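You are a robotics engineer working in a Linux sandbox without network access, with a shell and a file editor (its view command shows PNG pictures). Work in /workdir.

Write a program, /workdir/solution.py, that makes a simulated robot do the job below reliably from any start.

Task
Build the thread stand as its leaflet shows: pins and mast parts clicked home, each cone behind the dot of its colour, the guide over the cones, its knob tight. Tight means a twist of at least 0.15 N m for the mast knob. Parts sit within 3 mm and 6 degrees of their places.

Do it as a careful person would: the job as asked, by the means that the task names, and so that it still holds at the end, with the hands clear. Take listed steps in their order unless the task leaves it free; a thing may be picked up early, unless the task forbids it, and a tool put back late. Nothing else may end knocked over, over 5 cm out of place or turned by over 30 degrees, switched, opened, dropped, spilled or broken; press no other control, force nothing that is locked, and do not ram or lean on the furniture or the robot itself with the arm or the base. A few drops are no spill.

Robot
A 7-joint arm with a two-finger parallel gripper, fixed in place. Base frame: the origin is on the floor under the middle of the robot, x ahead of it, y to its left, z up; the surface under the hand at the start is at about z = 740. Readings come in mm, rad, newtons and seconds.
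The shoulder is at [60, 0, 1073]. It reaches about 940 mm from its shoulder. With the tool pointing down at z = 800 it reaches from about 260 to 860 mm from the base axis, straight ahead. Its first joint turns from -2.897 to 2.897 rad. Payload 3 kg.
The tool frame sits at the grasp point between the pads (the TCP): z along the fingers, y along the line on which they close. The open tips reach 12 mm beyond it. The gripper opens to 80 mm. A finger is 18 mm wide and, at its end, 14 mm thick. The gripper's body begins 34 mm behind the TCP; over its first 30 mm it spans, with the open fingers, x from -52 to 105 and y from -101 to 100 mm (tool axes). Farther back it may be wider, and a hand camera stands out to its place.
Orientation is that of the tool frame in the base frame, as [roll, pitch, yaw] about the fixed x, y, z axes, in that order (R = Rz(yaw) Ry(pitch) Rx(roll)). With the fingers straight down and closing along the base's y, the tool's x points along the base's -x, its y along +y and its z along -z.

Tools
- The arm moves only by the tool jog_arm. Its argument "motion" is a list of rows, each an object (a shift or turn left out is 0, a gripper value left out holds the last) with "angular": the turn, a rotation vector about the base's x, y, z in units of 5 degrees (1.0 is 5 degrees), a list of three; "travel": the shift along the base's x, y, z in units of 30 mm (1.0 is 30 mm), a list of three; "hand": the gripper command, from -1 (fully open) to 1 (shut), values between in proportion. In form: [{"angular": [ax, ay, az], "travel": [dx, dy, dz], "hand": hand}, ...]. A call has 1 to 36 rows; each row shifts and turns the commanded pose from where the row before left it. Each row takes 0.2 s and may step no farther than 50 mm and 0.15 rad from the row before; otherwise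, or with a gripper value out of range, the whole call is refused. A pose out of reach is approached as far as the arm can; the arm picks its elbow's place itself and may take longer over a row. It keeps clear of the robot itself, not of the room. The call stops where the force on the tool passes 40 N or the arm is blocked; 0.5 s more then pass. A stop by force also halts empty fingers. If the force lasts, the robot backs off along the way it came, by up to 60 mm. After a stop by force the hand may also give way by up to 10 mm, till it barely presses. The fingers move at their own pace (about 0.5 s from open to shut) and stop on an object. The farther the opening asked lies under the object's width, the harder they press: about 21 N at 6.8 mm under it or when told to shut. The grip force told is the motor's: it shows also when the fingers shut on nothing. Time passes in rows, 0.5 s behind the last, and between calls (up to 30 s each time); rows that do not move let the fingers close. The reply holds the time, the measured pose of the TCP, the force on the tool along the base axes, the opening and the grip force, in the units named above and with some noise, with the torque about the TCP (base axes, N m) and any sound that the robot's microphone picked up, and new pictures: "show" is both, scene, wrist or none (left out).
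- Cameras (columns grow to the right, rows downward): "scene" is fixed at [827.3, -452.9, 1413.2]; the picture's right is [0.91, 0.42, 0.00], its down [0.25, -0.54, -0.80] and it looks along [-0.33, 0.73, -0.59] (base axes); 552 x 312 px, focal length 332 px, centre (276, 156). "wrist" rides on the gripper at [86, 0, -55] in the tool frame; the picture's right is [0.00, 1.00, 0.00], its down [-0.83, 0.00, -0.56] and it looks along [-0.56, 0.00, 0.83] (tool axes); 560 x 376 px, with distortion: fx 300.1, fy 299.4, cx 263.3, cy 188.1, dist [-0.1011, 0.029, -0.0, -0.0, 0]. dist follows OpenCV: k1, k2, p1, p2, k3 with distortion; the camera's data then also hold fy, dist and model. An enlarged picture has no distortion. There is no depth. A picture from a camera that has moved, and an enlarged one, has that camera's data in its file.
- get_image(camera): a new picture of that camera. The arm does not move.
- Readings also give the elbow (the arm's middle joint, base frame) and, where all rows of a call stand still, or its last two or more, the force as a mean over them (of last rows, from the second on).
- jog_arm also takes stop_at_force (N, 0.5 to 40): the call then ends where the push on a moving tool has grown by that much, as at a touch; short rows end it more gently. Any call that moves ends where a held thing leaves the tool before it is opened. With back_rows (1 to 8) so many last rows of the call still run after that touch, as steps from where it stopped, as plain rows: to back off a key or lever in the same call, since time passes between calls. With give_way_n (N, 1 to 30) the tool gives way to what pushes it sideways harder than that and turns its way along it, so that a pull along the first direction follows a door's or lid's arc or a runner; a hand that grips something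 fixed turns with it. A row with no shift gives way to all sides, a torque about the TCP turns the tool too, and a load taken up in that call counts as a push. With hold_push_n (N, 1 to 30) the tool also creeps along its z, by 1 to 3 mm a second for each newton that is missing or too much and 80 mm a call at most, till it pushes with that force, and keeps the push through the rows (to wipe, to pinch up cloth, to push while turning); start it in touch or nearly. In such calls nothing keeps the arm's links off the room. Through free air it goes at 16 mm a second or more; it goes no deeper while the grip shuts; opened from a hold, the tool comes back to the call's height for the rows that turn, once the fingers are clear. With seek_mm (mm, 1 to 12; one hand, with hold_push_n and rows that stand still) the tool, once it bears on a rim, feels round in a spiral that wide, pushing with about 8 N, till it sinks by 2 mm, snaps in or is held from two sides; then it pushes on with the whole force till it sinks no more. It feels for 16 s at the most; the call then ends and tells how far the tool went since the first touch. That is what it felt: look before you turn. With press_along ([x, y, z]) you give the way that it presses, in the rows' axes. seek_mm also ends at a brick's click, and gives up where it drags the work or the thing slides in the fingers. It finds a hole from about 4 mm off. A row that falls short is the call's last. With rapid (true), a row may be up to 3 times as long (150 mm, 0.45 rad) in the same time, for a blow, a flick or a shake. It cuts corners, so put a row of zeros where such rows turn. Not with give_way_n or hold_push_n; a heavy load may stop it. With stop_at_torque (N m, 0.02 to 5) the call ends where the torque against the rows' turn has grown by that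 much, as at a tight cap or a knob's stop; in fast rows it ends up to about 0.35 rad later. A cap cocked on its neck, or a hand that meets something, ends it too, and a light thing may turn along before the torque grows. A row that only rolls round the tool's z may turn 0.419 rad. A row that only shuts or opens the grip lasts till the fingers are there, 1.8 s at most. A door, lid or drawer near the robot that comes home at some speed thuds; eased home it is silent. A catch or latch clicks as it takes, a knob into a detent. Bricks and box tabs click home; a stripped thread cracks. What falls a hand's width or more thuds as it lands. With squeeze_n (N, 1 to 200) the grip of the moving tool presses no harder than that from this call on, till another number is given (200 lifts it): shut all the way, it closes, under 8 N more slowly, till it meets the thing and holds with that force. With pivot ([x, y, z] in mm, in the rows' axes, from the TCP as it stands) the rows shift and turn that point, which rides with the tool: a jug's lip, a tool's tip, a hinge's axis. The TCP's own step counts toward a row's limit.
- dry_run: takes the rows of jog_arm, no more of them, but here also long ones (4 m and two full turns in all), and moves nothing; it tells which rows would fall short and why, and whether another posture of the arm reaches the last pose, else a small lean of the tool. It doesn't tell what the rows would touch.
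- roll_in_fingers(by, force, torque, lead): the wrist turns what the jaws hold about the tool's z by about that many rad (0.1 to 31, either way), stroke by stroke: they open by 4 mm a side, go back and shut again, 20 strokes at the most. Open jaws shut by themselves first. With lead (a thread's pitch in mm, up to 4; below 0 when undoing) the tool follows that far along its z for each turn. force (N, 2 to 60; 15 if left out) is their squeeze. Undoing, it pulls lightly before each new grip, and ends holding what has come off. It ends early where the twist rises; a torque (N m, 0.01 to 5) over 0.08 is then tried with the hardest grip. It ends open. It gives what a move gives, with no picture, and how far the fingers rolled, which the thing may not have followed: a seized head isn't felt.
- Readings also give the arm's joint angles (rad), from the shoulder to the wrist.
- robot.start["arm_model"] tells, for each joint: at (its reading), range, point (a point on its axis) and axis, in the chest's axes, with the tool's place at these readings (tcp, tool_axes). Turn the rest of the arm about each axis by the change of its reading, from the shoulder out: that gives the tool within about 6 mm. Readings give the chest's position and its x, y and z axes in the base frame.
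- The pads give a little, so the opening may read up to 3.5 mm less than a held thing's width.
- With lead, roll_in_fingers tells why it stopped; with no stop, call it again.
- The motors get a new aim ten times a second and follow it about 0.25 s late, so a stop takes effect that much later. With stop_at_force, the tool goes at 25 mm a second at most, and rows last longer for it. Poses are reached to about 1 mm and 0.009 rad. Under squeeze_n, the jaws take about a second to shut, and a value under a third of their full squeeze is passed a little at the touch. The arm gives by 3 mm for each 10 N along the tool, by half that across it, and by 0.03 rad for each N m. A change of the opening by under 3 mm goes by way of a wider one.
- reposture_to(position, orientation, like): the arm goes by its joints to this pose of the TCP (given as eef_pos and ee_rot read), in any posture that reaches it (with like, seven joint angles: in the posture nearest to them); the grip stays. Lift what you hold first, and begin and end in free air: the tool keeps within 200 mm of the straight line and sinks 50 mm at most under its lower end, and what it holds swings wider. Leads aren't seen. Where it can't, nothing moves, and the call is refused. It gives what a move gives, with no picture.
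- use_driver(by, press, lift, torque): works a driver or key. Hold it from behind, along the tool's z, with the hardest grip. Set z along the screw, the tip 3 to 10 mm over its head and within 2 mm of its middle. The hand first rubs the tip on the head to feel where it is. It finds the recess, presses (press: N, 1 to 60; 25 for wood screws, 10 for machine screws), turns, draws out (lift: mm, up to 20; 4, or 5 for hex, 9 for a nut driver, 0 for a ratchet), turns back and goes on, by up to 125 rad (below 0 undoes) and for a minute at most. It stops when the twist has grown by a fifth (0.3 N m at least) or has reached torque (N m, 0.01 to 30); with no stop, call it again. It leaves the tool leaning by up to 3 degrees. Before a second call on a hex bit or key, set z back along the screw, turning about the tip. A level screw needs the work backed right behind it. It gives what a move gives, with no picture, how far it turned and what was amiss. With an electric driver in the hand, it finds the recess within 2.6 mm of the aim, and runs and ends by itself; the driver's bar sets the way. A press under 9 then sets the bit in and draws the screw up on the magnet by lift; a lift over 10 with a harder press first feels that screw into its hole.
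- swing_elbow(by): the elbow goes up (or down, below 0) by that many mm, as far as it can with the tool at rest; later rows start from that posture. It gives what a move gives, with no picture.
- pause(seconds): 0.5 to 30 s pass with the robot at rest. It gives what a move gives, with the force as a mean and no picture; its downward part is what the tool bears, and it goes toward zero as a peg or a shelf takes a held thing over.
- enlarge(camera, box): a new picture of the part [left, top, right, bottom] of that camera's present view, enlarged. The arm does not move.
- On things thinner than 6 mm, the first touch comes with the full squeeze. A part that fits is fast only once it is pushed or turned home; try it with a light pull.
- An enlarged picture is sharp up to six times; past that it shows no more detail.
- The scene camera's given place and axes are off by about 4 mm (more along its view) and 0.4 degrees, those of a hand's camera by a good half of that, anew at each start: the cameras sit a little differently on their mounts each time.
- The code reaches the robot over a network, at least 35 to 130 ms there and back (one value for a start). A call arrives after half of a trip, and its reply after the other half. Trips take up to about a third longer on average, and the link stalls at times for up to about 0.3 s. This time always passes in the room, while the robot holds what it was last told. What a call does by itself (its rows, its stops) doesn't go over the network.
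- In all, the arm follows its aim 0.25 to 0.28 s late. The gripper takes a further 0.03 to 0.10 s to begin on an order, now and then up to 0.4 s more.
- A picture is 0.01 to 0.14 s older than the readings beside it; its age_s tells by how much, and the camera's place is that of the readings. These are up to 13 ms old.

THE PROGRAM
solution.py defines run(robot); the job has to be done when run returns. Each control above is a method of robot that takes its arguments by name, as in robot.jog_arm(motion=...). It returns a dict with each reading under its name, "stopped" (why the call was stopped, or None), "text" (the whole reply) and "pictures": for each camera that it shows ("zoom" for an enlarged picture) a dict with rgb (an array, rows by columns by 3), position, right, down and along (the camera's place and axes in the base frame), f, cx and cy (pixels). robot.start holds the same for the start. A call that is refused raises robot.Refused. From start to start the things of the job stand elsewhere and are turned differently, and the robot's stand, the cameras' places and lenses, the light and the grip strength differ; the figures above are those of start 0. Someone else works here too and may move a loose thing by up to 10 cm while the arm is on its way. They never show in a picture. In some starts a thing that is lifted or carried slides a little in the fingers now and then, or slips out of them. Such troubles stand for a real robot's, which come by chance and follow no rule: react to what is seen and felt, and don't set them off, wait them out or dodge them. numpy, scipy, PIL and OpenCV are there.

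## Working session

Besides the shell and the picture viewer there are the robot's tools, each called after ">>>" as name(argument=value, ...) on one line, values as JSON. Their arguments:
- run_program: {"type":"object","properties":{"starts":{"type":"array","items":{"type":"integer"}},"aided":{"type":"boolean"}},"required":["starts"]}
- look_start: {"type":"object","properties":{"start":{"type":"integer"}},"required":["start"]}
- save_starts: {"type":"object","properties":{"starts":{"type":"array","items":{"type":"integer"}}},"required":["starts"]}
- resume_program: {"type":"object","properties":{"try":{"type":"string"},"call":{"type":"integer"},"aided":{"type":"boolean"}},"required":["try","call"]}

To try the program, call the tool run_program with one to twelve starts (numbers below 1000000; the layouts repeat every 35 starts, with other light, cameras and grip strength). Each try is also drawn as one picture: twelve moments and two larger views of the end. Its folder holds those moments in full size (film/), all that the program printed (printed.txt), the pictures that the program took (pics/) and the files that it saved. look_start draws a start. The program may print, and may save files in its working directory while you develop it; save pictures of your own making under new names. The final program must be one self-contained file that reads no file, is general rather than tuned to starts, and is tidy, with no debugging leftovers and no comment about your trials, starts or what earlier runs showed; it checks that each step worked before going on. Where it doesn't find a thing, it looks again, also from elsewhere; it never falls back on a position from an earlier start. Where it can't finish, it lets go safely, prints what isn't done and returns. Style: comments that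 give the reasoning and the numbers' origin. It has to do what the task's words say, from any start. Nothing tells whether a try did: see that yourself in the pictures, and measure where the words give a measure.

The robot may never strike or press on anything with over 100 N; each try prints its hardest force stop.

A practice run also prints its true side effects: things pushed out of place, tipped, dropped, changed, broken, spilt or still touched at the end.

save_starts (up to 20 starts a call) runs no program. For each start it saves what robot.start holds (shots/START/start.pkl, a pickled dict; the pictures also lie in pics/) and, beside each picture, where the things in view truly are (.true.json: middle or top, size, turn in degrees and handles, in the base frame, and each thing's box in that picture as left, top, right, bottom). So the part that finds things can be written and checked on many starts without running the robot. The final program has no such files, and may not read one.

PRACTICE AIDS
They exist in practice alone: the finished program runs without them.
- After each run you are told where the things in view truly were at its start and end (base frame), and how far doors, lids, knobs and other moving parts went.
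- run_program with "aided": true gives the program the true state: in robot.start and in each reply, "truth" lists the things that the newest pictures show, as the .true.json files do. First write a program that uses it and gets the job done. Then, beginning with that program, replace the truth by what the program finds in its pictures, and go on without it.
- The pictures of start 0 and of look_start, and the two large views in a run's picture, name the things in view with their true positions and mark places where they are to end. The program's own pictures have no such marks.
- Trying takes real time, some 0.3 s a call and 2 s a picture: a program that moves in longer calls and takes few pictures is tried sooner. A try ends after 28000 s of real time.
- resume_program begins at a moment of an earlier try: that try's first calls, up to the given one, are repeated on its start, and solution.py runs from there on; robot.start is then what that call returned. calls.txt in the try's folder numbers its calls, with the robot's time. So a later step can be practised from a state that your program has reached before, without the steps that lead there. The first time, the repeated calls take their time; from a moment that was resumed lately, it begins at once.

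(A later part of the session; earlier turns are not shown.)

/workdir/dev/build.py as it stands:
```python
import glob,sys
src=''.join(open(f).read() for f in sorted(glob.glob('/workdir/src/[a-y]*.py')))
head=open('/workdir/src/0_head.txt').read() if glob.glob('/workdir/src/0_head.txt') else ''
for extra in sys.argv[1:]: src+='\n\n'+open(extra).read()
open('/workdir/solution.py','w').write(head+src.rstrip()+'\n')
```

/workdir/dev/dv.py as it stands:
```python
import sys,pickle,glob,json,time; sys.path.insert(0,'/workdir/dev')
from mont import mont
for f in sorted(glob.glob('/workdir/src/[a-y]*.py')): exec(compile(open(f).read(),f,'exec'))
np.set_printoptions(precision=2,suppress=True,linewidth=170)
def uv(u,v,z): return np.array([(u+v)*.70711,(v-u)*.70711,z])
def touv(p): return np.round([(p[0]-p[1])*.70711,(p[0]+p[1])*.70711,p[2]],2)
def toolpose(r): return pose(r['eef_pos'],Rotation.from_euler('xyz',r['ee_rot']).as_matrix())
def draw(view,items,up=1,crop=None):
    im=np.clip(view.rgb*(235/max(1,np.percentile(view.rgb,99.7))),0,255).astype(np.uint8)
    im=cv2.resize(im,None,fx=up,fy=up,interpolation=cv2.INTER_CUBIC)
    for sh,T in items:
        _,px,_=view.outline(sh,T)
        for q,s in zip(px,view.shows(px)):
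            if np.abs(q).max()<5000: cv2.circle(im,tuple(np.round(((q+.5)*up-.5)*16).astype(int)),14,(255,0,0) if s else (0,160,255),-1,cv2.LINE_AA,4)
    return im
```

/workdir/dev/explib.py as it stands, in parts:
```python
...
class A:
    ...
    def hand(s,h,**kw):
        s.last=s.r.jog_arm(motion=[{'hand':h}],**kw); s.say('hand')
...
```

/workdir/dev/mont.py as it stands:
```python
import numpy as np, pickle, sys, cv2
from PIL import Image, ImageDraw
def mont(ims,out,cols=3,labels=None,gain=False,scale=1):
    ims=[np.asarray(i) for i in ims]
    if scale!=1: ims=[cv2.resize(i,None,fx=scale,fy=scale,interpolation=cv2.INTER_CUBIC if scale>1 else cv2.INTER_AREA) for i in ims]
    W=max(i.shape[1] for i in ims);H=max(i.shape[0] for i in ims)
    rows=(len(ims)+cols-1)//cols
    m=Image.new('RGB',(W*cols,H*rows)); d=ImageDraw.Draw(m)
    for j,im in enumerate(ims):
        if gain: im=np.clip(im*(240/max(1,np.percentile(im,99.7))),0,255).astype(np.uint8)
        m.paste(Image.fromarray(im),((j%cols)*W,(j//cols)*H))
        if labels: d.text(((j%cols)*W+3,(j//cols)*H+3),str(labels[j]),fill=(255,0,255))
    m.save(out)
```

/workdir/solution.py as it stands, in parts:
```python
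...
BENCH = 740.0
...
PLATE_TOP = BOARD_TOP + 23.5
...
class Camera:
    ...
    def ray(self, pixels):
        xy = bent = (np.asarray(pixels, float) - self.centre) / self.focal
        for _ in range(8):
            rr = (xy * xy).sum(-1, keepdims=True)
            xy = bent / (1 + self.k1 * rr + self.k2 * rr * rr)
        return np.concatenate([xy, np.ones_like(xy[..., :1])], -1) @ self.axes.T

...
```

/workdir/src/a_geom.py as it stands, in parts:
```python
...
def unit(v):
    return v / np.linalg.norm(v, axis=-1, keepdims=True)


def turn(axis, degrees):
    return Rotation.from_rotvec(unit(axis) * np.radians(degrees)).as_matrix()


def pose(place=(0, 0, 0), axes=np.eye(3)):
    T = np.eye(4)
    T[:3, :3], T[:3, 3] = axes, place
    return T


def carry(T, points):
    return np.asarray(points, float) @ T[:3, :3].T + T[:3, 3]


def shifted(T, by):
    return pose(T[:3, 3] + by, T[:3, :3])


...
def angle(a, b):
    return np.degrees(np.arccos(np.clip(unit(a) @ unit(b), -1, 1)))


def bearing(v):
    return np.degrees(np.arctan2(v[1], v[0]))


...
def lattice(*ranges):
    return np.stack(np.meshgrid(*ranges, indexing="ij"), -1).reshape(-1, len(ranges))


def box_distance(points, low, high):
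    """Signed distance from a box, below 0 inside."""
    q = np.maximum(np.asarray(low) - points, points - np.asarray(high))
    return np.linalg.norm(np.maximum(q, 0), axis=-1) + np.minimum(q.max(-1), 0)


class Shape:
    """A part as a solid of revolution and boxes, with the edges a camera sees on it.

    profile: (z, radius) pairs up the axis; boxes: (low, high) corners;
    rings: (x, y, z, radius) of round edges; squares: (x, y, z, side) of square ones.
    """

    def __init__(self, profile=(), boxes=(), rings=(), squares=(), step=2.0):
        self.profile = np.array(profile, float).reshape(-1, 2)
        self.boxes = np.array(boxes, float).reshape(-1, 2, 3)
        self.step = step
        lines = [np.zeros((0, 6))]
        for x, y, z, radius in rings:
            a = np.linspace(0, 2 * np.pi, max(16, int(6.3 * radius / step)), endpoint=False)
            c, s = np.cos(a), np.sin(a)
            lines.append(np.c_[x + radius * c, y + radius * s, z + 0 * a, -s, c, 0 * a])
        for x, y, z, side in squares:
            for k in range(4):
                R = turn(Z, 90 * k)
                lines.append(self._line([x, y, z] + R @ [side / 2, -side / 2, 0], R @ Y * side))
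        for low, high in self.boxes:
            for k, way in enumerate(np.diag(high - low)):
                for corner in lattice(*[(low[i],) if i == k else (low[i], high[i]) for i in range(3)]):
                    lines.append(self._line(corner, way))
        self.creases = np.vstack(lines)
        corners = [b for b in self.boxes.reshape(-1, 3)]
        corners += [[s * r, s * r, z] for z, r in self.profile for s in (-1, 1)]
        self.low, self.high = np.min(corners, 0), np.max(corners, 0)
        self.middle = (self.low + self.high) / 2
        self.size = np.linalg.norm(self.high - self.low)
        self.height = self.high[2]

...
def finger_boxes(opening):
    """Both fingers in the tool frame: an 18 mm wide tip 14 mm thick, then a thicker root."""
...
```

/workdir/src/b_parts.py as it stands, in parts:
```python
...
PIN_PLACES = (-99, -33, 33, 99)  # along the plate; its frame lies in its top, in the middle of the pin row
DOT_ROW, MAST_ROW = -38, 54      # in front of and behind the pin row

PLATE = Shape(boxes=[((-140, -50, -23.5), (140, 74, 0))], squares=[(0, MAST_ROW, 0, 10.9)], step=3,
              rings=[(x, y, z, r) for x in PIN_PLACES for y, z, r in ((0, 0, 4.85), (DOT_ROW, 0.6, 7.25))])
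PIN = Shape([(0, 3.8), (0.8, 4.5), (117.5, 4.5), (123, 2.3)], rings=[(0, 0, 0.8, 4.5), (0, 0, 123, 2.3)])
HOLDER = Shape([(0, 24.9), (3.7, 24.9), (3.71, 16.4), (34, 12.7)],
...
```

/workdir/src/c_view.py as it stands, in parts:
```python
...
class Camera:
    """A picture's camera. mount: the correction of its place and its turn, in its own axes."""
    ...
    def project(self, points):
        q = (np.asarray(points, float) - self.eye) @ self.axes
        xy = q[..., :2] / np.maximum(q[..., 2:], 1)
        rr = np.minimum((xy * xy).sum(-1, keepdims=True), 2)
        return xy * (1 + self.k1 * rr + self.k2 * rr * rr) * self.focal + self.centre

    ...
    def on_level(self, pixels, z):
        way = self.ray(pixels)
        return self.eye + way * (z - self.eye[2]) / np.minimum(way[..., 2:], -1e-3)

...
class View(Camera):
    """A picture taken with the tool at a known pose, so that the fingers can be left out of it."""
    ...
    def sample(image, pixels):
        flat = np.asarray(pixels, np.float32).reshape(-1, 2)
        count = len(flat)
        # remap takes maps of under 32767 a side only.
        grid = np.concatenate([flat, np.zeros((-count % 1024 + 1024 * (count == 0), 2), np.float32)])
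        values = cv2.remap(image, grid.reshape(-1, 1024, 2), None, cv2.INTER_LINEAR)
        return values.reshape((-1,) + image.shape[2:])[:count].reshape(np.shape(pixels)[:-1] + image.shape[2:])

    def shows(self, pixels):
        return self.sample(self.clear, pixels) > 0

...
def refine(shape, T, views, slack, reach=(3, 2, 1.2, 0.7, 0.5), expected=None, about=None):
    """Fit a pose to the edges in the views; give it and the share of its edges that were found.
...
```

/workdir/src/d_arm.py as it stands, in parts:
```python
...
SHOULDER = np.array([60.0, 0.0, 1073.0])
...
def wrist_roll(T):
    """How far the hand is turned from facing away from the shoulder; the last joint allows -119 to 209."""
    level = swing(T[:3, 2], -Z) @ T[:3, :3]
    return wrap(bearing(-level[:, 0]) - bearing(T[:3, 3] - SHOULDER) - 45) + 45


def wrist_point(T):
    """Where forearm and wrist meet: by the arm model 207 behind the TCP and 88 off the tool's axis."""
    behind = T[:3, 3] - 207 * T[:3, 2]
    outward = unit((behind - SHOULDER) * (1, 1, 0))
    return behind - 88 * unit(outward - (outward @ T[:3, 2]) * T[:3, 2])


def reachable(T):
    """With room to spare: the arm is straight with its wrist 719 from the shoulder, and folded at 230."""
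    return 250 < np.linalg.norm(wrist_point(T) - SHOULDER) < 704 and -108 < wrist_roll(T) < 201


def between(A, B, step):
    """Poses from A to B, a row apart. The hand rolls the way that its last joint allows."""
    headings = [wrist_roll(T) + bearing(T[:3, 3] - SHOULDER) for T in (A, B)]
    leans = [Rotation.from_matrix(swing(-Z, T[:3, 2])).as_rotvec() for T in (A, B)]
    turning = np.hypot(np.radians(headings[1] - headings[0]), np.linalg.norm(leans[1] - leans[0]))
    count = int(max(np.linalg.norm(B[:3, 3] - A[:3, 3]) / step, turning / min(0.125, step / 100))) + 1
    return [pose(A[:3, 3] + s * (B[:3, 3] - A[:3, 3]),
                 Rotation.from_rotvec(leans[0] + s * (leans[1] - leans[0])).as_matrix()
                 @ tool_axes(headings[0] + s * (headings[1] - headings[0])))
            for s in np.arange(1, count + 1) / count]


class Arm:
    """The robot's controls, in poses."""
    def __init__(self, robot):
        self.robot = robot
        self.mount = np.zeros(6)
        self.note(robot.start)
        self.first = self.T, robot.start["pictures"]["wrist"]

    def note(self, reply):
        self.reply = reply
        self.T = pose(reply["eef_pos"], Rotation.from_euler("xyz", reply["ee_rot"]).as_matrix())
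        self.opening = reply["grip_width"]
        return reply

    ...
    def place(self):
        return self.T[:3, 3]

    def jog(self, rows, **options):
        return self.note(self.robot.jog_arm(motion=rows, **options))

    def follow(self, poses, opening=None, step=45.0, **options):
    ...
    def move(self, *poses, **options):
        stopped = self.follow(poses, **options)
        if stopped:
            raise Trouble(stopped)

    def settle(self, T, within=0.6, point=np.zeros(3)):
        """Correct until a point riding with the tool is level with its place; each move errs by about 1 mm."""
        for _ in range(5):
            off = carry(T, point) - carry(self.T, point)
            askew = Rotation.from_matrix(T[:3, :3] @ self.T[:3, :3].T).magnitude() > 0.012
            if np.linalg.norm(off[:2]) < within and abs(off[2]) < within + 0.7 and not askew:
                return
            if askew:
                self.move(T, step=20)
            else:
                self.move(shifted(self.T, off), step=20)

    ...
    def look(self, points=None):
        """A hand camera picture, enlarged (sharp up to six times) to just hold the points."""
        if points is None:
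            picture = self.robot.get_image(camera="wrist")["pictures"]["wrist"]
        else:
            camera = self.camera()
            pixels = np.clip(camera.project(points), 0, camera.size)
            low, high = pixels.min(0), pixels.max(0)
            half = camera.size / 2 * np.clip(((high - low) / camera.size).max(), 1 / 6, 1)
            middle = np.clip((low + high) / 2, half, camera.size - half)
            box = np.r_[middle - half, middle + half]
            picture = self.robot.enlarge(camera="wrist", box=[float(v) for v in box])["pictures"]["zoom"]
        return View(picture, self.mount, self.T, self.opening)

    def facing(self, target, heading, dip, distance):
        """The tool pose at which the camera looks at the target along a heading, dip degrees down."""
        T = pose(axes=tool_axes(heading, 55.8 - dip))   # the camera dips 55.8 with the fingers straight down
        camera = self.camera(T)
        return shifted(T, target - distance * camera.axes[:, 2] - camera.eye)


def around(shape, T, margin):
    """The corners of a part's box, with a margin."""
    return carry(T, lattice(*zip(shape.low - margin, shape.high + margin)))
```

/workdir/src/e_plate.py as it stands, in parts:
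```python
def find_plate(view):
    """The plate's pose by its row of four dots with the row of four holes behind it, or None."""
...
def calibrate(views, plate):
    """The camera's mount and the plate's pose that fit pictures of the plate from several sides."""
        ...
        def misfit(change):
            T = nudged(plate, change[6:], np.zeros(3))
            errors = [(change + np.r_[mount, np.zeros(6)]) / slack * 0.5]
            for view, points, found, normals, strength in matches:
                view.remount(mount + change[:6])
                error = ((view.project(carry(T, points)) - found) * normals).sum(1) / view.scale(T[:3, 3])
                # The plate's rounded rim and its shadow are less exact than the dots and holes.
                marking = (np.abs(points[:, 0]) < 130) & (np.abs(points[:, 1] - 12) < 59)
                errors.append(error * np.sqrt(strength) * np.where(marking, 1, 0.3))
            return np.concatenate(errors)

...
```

View /workdir/pics/a.png

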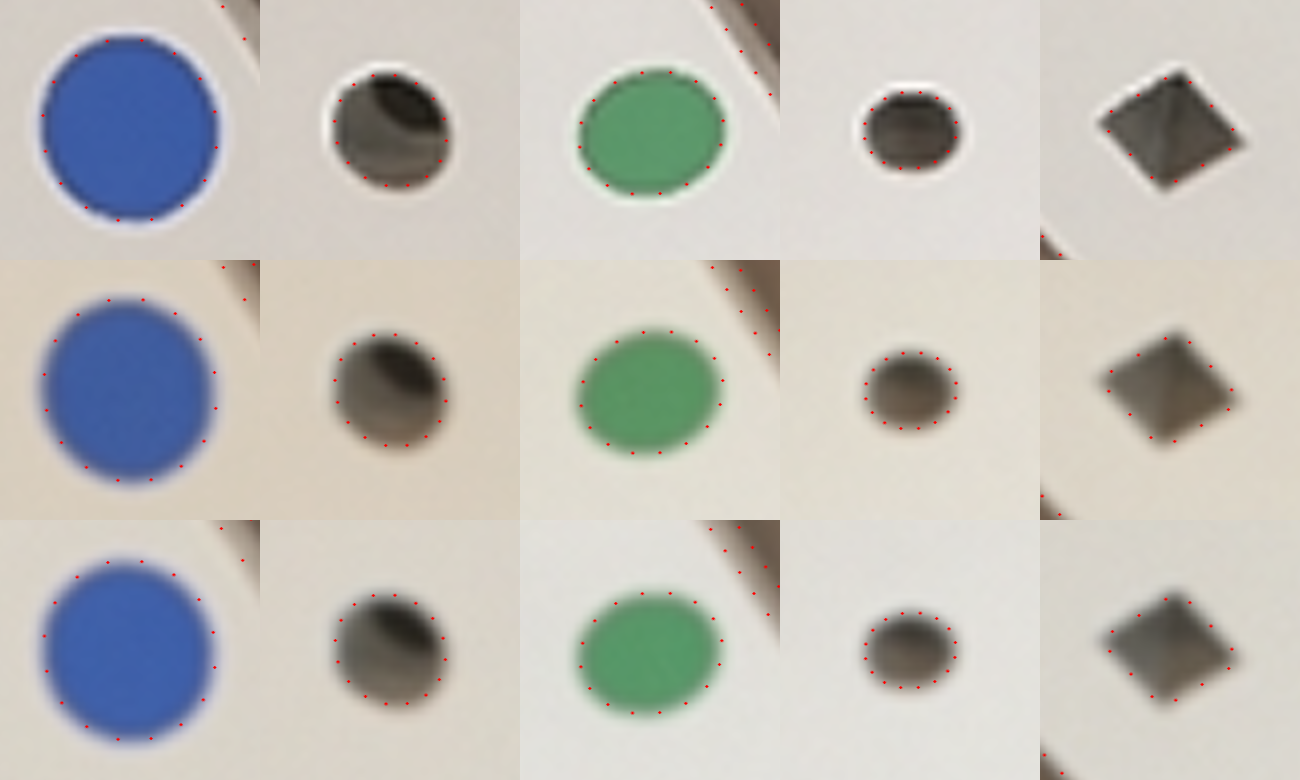

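```bash
cd /workdir; python3 - <<'E'
s=open('src/a_geom.py').read()
s=s.replace('''    profile: (z, radius) pairs up the axis; boxes: (low, high) corners;
''','''    profile: (z, radius) pairs up the axis; boxes: (low, high) corners, their edges used if `edged`;
''')
s=s.replace("squares=(), step=2.0):","squares=(), step=2.0, edged=True):")
s=s.replace("        for low, high in self.boxes:\n            for k, way","        for low, high in self.boxes if edged else ():\n            for k, way")
open('src/a_geom.py','w').write(s)
s=open('src/b_parts.py').read()
a=s.index("PLATE = Shape"); b=s.index("PIN = Shape")
s=s[:a]+'''PLATE = Shape(boxes=[((-140, -50, -23.5), (140, 74, 0))], step=3)
# Dots and holes place the plate better than its rim, which blurs into its side.
MARKS = Shape(boxes=PLATE.boxes, edged=False, squares=[(0, MAST_ROW, 0, 10.9)], step=1.5,
              rings=[(x, y, z, r) for x in PIN_PLACES for y, z, r in ((0, 0, 4.85), (DOT_ROW, 0.6, 7.25))])
'''+s[b:]
open('src/b_parts.py','w').write(s)
s=open('src/e_plate.py').read()
s=s.replace("PLATE,","MARKS,")
a=s.index("                # The plate's rounded rim"); b=s.index("            return np.concatenate(errors)")
s=s[:a]+"                errors.append(error * np.sqrt(strength))\n"+s[b:]
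open('src/e_plate.py','w').write(s)
E
cat > /tmp/b.py <<'E'
exec(open('/workdir/dev/dv.py').read())
ims=[]
for s in (0,10,11,53):
    L=pickle.load(open(f'runs/010_start{s}/log.pkl','rb'))
    P=find_plate(View(L['log'][0][1],np.zeros(6),*L['log'][0][2:]))
    views=[View(p,np.zeros(6),T,o) for tag,p,T,o in L['log'] if tag=='cal']
    m,P=calibrate(views,P)
    print(s,m*[1,1,1,57,57,57],P[:3,3],bearing(P[:3,0]),angle(P[:3,2],Z))
    for v in views:
        Q,q=refine(MARKS,P,[v],(9,9,9,.01,.01,3)); print('    ',Q[:3,3]-P[:3,3],round(q,2))
    if s in (0,11): ims+=[p['rgb'] for tag,p,T,o in L['log'] if tag=='survey']
mont(ims,'pics/a.png',3)
E
python3 /tmp/b.py
```

```text
0 [-0.03  0.93 -0.24 -0.14 -0.25 -0.08] [488.32 380.13 772.44] -44.78846019125669 0.03169919458790733
     [0.11 0.02 0.05] 0.91
     [-0.05 -0.09 -0.01] 0.97
     [-0.01 -0.03  0.22] 0.97
     [ 0.04 -0.04 -0.33] 0.97
10 [ 0.4  -2.43  3.77 -0.26 -0.21 -0.36] [524.64 486.11 772.52] -44.5147586326344 0.09480915711549195
     [ 0.01 -0.05  0.21] 0.93
     [ 0.04  0.03 -0.02] 0.97
     [-0.09  0.01 -0.01] 0.96
     [ 0.13 -0.04 -0.2 ] 0.98
11 [ 0.29 -1.44  4.01 -0.02 -0.45  0.22] [664.41 -77.66 773.38] -90.18736323817635 0.2540049564648995
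     [-0.1  -0.02 -0.18] 0.9
     [ 0.38  0.02 -0.19] 0.91
     [-0.38  0.31  0.06] 0.92
     [ 0.15 -0.27  0.14] 0.86
53 [-0.36 -1.85 -1.87 -0.21  0.06  0.11] [ 565.1  -126.64  772.71] -89.8651857960891 0.08871785220119137
     [-0.03  0.02 -0.12] 0.92
     [ 0.22  0.08 -0.3 ] 0.89
     [-0.24  0.07  0.18] 0.93
     [ 0.23 -0.18 -0.26] 0.83
```

View /workdir/pics/a.png

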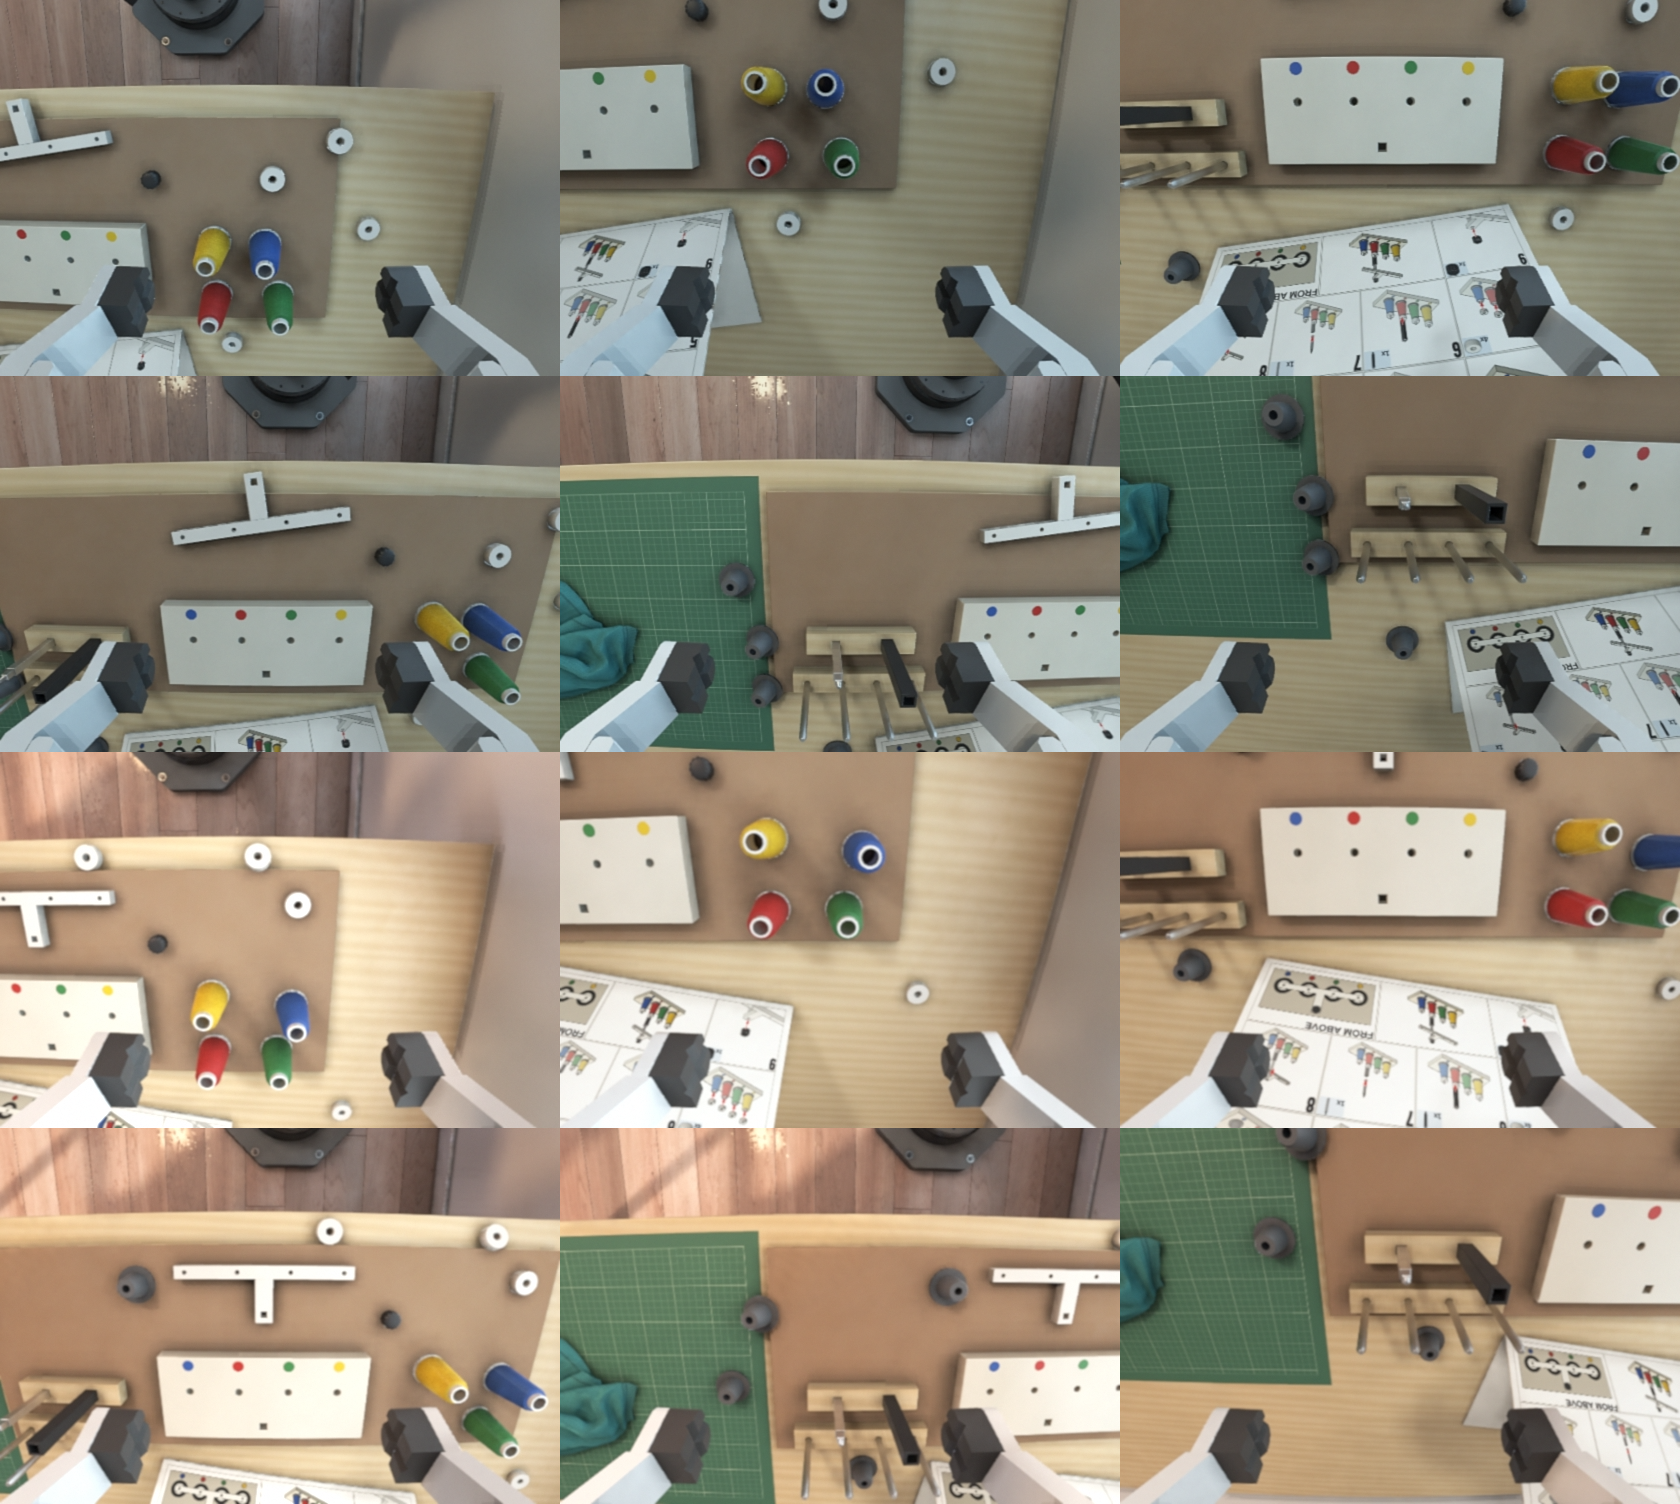

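```bash
cd /workdir; cat > /tmp/b.py <<'E'
exec(open('/workdir/dev/dv.py').read())
ims=[];lab=[]
for s in (0,2,5,11,13,16):
    S=pickle.load(open(f'shots/{s}/start.pkl','rb')); ims.append(S['pictures']['scene']['rgb']);lab.append(s)
mont(ims,'pics/a.png',3,lab)
E
python3 /tmp/b.py; head -c 700 shots/11/pics/000_scene.true.json
```

```text
{"time_s": 0.0, "things": [{"name": "cone holder", "centre": [669.0, -537.0, 757.0], "size": [50.0, 48.0, 34.0], "yaw": -77.0, "tilt": 0, "foot_top_z": [740.0, 774.0], "box": [370, 238, 387, 255]}, {"name": "yellow thread cone", "centre": [642.0, 158.0, 786.0], "size": [46.0, 46.0, 75.0], "yaw": -90.0, "tilt": 0, "foot_top_z": [749.0, 824.0], "box": [217, 136, 229, 157]}, {"name": "spool cap", "centre": [458.0, 220.0, 750.0], "size": [32.0, 30.0, 12.0], "yaw": -13.0, "tilt": 19, "foot_top_z": [739.0, 762.0], "box": [169, 163, 178, 172]}, {"name": "cone holder", "centre": [816.0, -345.0, 757.0], "size": [50.0, 48.0, 34.0], "yaw": 164.0, "tilt": 0, "foot_top_z": [740.0, 774.0], "box": [348, 18
```

View /workdir/pics/a.png

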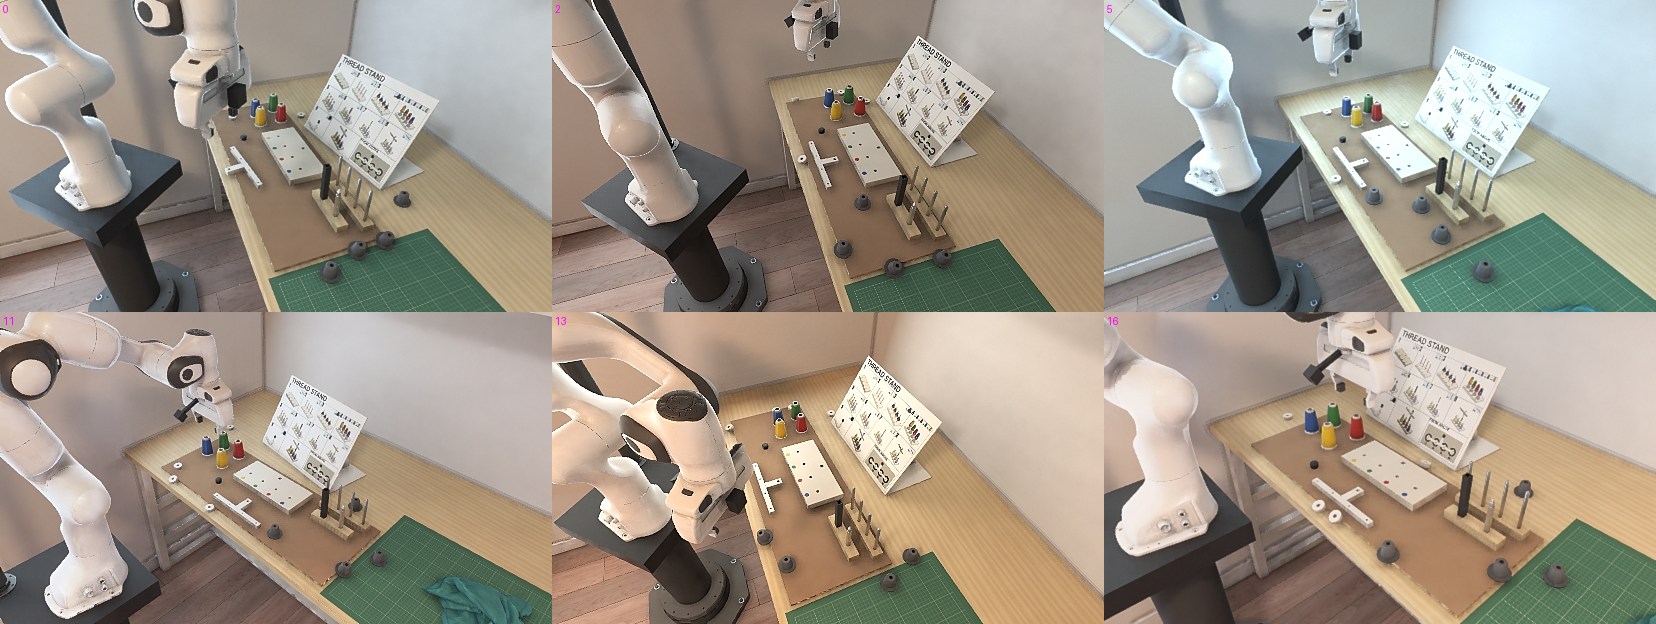

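```bash
cd /workdir; cat > /tmp/b.py <<'E'
exec(open('/workdir/dev/dv.py').read())
for s,sc,wr in ((0,[(344,55),(439,113),(382,189)],[(98,248),(388,206)]),(11,[(290,376-312),(368,417-312),(333,491-312)],[(147,958-752),(435,1005-752)])):
    L=pickle.load(open(f'runs/010_start{s}/log.pkl','rb'));S=pickle.load(open(f'shots/{s}/start.pkl','rb'))
    P=L['plate'];m=L['mount'][:6]; I=np.linalg.inv(P)
    V=[View(p,m,T,o) for tag,p,T,o in L['log'] if tag=='survey']
    a,b=V[2].on_level(np.array(wr),741); print(carry(I,[a,b]),np.linalg.norm(a-b))
    c=Camera(S['pictures']['scene'],np.zeros(6)); ex=unit(a-b); ey=np.cross(Z,ex)
    print('scene br',carry(I,c.on_level(np.array(sc[2]),741)))
    for base,px in ((b,sc[0]),(a,sc[1])):
        r=c.ray(np.array(px)); t=((base-c.eye)@ex)/(r@ex); q=c.eye+t*r-base; print('  top',q@ey,q[2],np.linalg.norm(q),np.degrees(np.arctan2(q@ey,q[2])))
    # plan mosaic
    g=lattice(np.arange(350,-300,-1.),np.arange(-650,650.),[0]).reshape(650,1300,3)[...,[1,0,2]]
    w=carry(P,g);w[...,2]=749
    acc=np.zeros((650,1300,3));best=np.full((650,1300),9e9)
    for v in V:
        px=v.project(w); ok=v.shows(px); d=np.linalg.norm(w-v.eye,axis=2)+1e5*~ok; k=d<best; acc[k]=v.sample(v.rgb,px)[k]; best=np.minimum(d,best)
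    im=np.clip(acc*240/np.percentile(acc,99.7),0,255).astype(np.uint8)
    for x in range(50,1300,100): cv2.line(im,(x,0),(x,650),(0,0,255),1)
    for y in range(50,650,100): cv2.line(im,(0,y),(1300,y),(0,0,255),1)
    ims=[im] if s==0 else ims+[im]
mont(ims,'pics/a.png',1)
E
python3 /tmp/b.py
```

```text
[[ 243.92  205.44  -31.14]
 [-175.61  140.59  -31.36]] 424.50648450081275
scene br [245.54 207.6  -31.14]
  top 160.5986838892099 247.3207611253988 294.8889556266781 32.99783335543197
  top 163.47391588057144 213.57327529076724 268.9558794519168 37.43127742992107
[[ 162.85  142.13  -34.09]
 [-258.89  214.83  -32.94]] 427.96754337183256
scene br [166.72 154.87 -34.17]
  top 138.00388269527522 249.00768919499 284.6926428926467 28.99589283699295
  top 143.5209095403224 260.3376569260514 297.27755900677715 28.867401171747815
```

View /workdir/pics/a.png

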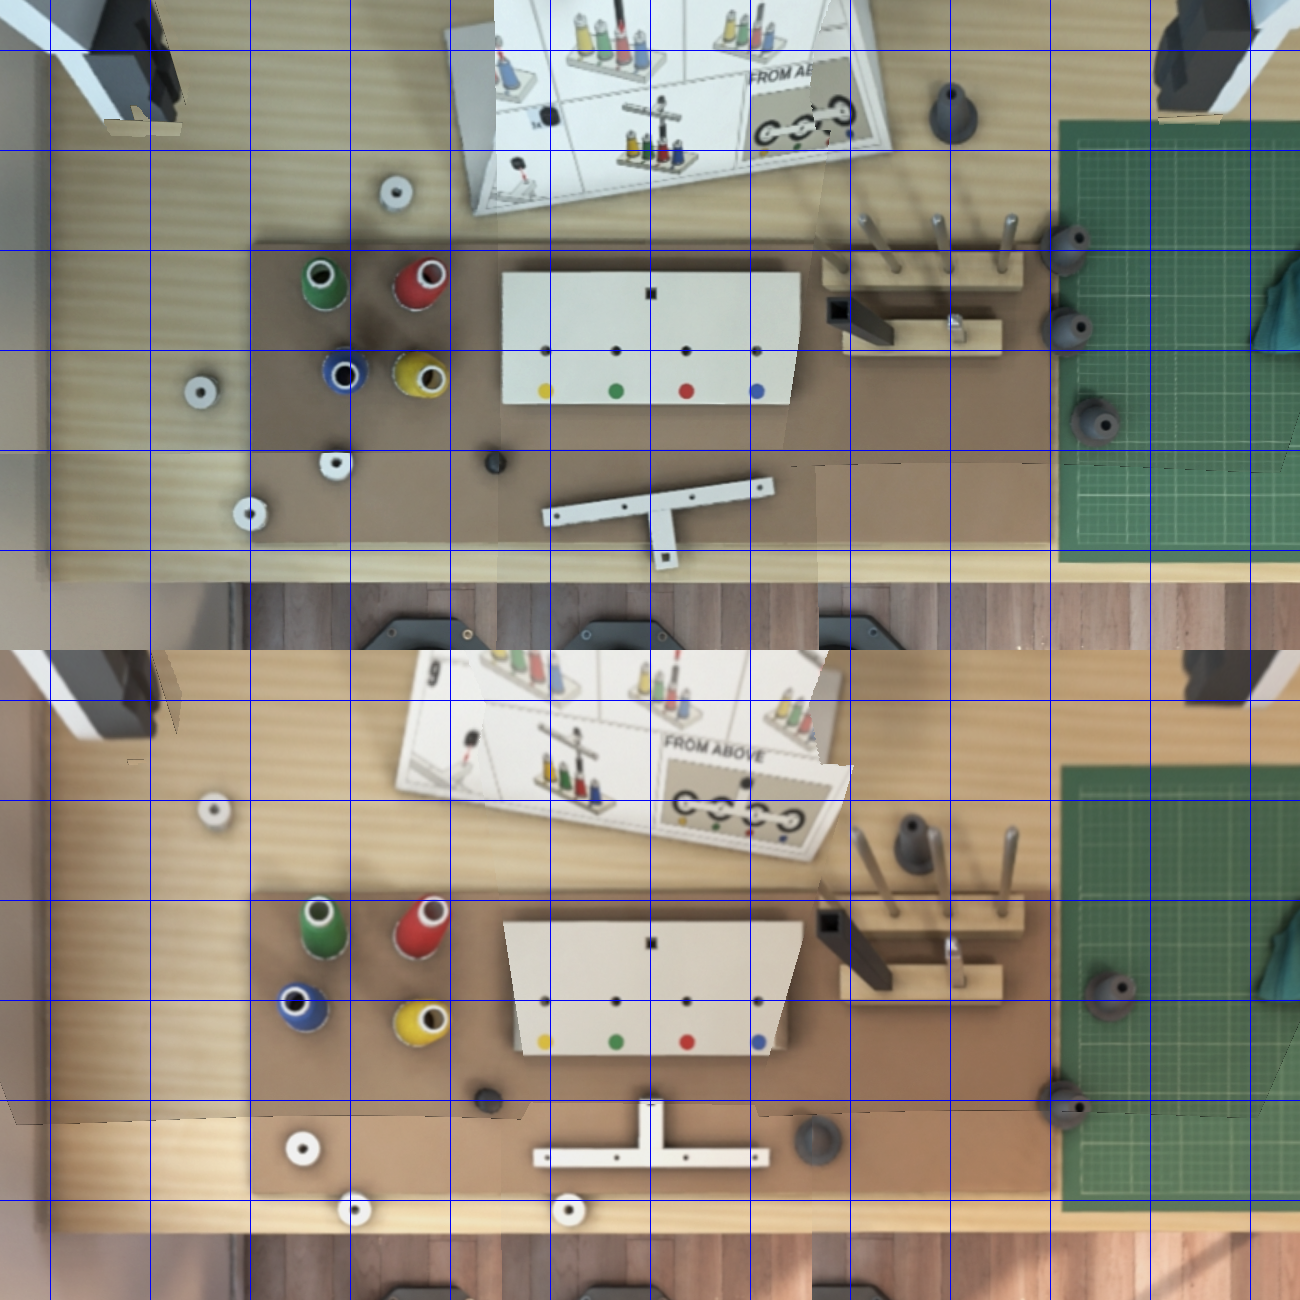

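```bash
cd /workdir; python3 - <<'E'
import pickle,numpy as np
for s in range(20):
    S=pickle.load(open(f'shots/{s}/start.pkl','rb')); print(s,np.round(S['eef_pos']),np.round(S['ee_rot'],2),end=' | ')
S=pickle.load(open(f'shots/0/start.pkl','rb'));print(); print(S.keys()); print(S['arm_model'])
E
```

```text
0 [ 488.   20. 1080.] [-3.14  0.   -3.14] | 1 [ 396.  395. 1049.] [3.14 0.   3.14] | 2 [ 318.  461. 1095.] [3.14 0.   3.14] | 3 [ 517.  192. 1061.] [ 3.14  0.   -3.14] | 4 [ 488. -160. 1057.] [ 3.14  0.   -3.14] | 5 [ 378.  123. 1090.] [-3.14  0.   -3.14] | 6 [ 357.  329. 1044.] [3.14 0.   3.14] | 7 [ 100.  426. 1003.] [ 3.14  0.   -3.14] | 8 [ 405.  268. 1032.] [ 3.14  0.   -3.14] | 9 [ 152.  388. 1025.] [3.14 0.   3.14] | 10 [ 377.  -16. 1066.] [3.14 0.   3.14] | 11 [ 494.   11. 1061.] [-3.14  0.   -3.14] | 12 [ 477.  -91. 1053.] [ 3.14  0.   -3.14] | 13 [ 450.  -31. 1023.] [-3.14  0.   -3.14] | 14 [ 401.   87. 1085.] [3.14 0.   3.14] | 15 [ 432. -153. 1025.] [3.14 0.   3.14] | 16 [ 384. -261. 1051.] [-3.14  0.    3.14] | 17 [ 182.  364. 1088.] [ 3.14  0.   -3.14] | 18 [ 235. -448. 1051.] [-3.14  0.   -3.14] | 19 [ 362. -114. 1075.] [-3.14  0.   -3.14] | 
dict_keys(['stopped', 'text', 'time', 'eef_pos', 'ee_rot', 'wrist_force', 'torque', 'grip_width', 'grasp_force', 'joint angles', 'elbow', 'chest position', 'chest axes', 'pictures', 'arm_model'])
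{'at': [0.04014, -0.36914, 0.00716, 2.43613, 0.00279, 1.0746, 0.04538], 'range': [[-2.86234, 2.86234], [-1.72788, 1.72788], [-2.86234, 2.86234], [0.10472, 3.03687], [-2.86234, 2.86234], [-0.57596, 3.12414], [-3.64774, 2.07694]], 'point': [[60.0, 0.0, 0.0], [60.0, 0.0, 0.0], [-53.9, -4.6, 294.7], [22.9, -0.9, 324.5], [399.5, 16.4, 214.2], [399.5, 16.4, 214.2], [487.4, 20.4, 107.2]], 'axis': [[0.0, 0.0, 1.0], [-0.0401, 0.9992, 0.0], [-0.3605, -0.0145, 0.9326], [-0.0467, 0.9989, -0.0026], [0.8785, 0.0399, -0.4761], [-0.0454, 0.999, 0.0], [-0.0001, 0.0, -1.0]], 'slides': [False, False, False, False, False, False, False], 'tcp': [487.4, 20.4, 7.2], 'tool_axes': [[-1.0, 0.0, 0.0001], [0.0, 1.0, 0.0], [-0.0001, 0.0, -1.0]]}
```

```bash
cd /workdir; python3 - <<'E'
s=open('src/d_arm.py').read()
a=s.index("def reachable(T)"); b=s.index("def between")
s=s[:a]+'''def reachable(T, spare=15.0):
    """The arm is straight with its wrist 719 from the shoulder, and folded at 230; spare: mm to keep in hand."""
    return (235 + spare < np.linalg.norm(wrist_point(T) - SHOULDER) < 719 - spare
            and abs(wrist_roll(T) - 45) < 162 - spare / 2)


'''+s[b:]
s=s.replace('''        self.first = self.T, robot.start["pictures"]["wrist"]
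''','''        self.first = self.T, robot.start["pictures"]["wrist"]
        self.at_rest = True
''')
s=s.replace('''        return self.note(self.robot.jog_arm(motion=rows, **options))
''','''        self.at_rest = False
        return self.note(self.robot.jog_arm(motion=rows, **options))

    def rest(self):
        """The arm creeps by up to 1 mm more after a move; pictures and fine moves wait for that."""
        if not self.at_rest:
            self.note(self.robot.pause(seconds=0.5))
            self.at_rest = True
''')
s=s.replace('''        for _ in range(5):
            off = carry''','''        for _ in range(5):
            self.rest()
            off = carry''')
s=s.replace('''        if points is None:
            picture''','''        self.rest()
        if points is None:
            picture''')
open('src/d_arm.py','w').write(s)
s=open('src/a_geom.py').read()
s=s.replace('''class Shape:''','''def box_skin(low, high, step):
    """Points spread over a box's faces."""
    points = lattice(*[np.linspace(a, b, int((b - a) / step) + 2) for a, b in zip(low, high)])
    return points[box_distance(points, low, high) > -1e-6]


class Shape:''',1)
open('src/a_geom.py','w').write(s)
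E
cat > src/f_world.py <<'E'
class Thing:
    """A shape at a pose. doubt: how far off that pose may be."""

    def __init__(self, shape, T, doubt=0.0):
        self.shape, self.T, self.doubt = shape, T, doubt

    @property
    def middle(self):
        return carry(self.T, self.shape.middle)

    def distance(self, points):
        return self.shape.distance((points - self.T[:3, 3]) @ self.T[:3, :3])


def block(T, low, high, doubt=0.0):
    return Thing(Shape(boxes=[(low, high)], edged=False), T, doubt)


# The hand's body, the plug and the camera on it, and the wrist: low corner, high corner, room to keep.
HAND = [((-33, -102, -100), (33, 102, -34), 4), ((-53, -35, -110), (-33, 35, -45), 5),
        ((33, -32, -110), (107, 32, -44), 6), ((-60, -60, -260), (60, 60, -100), 15)]
HAND_SKIN = np.vstack([np.insert(box_skin(low, high, 9 + room / 2), 3, room, 1) for low, high, room in HAND])


def hand_skin(opening, load=None):
    """Points on the hand and on what it holds, in the tool frame, each with the room that it needs."""
    points = [box_skin(low, high, 5) for low, high in finger_boxes(opening)]
    if load is not None:
        points.append(carry(load.T, load.shape.skin()))
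    return np.vstack([np.insert(np.vstack(points), 3, 1.0, 1), HAND_SKIN])


def room(T, skin, things):
    """How much more room than it needs the hand has with the tool at T, up to 20."""
    points = carry(T, skin[:, :3])
    least = min(20.0, (points[:, 2] - BENCH - skin[:, 3]).min())
    low, high = points.min(0), points.max(0)
    for thing in things:
        if box_distance(thing.middle, low, high) < thing.shape.size / 2 + 45:
            near = np.abs(points - thing.middle).max(1) < thing.shape.size / 2 + 45
            if near.any():
                least = min(least, (thing.distance(points[near]) - skin[near, 3]).min() - thing.doubt)
    return least


def route(start, goal, skin, things):
    """Poses that lead to the goal: straight if that is free, else over the top at the lowest free height."""
    need = min(room(start, skin, things), room(goal, skin, things), 13.0) - 1
    top = max(start[2, 3], goal[2, 3])
    ways = [[goal]] + [[shifted(T, Z * (z - T[2, 3])) for T in (start, goal)] + [goal]
                       for z in np.arange(top, max(top + 70, 1200), 30)]
    for poses in ways:
        legs = zip([start] + poses, poses, (need,) if len(poses) == 1 else (min(need, 0), max(need, 8), min(need, 0)))
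        if all(reachable(T, 3) and room(T, skin, things) >= least
               for A, B, least in legs for T in between(A, B, 18)):
            return poses
    return None


def hidden(points, eye, things):
    """Which of the points the things hide from the eye."""
    covered = np.zeros(len(points), bool)
    if len(points):
        rays = points + np.arange(1.5, 180, 4)[:, None, None] * unit(eye - points)
        low, high = rays.min((0, 1)), rays.max((0, 1))
        for thing in things:
            if box_distance(thing.middle, low, high) < thing.shape.size / 2:
                covered |= (thing.distance(rays) < -0.3).any(0)
    return covered
E
cat > dev/collect.py <<'E'
import pickle
def go_look(arm, things, target, distance, dip):
    options = []
    for heading in range(0, 360, 15):
        for d in (dip, dip - 8, dip - 16, dip - 24, dip - 32):
            T = arm.facing(target, heading, d, distance)
            if reachable(T):
                options.append((abs(d - dip) + 0.06 * abs(wrist_roll(T) - wrist_roll(arm.T)), T))
    skin = hand_skin(arm.opening)
    for _, T in sorted(options, key=lambda o: o[0]):
        if room(T, skin, things) > 5:
            way = route(arm.T, T, skin, things)
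            if way:
                arm.move(*way); return True
    return False
def run(robot):
    arm=Arm(robot); log=[]
    def look(tag,points=None):
        v=arm.look(points); log.append((tag,v.picture,arm.T,arm.opening)); return v
    sc=Camera(robot.start['pictures']['scene'],np.zeros(6))
    az=bearing(sc.on_level(sc.size/2,BENCH)-SHOULDER)
    plate=None
    arm.move(shifted(arm.T,Z*max(0,1060-arm.place[2])))
    for d in (0,-40,40):
        arm.move(arm.facing(SHOULDER*(1,1,0)+turn(Z,az+d)@X*570+Z*PLATE_TOP,az+d,72,400))
        plate=find_plate(look('first'))
        if plate is not None: break
    if plate is not None:
        h=bearing(plate[:3,1]); views=[]
        for dh,dip,dist in ((0,88,250),(55,60,300),(0,48,330),(-55,60,300)):
            arm.move(arm.facing(carry(plate,[0,5,0]),h+dh,dip,dist)); views.append(look('cal',around(PLATE,plate,5)))
        arm.mount,plate=calibrate(views,plate)
        print('mount',(arm.mount*[1,1,1,57,57,57]).round(2),plate[:3,3].round(2),round(bearing(plate[:3,0]),2),round(angle(plate[:3,2],Z),2))
        things=[block(plate,(-900,130,-40),(900,900,235)),block(plate,(-900,-900,-40),(900,900,130)),block(plate,(-900,-900,-40),(-520,900,900)),block(plate,(560,-900,-40),(900,900,900))]
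        for x,y in ((-130,-90),(-370,-90),(-370,130),(-130,130),(130,130),(390,130),(390,-90),(130,-90)):
            try:
                ok=go_look(arm,things,carry(plate,[x,y,-25]),400,80)
            except Trouble as e: ok=str(e)
            if ok is not True: print(x,y,ok)
            look('survey')
    pickle.dump(dict(log=log,mount=arm.mount,plate=plate),open('log.pkl','wb'))
E
python3 dev/build.py dev/collect.py; python3 -c "
import solution"
```

```text
(no output)
```

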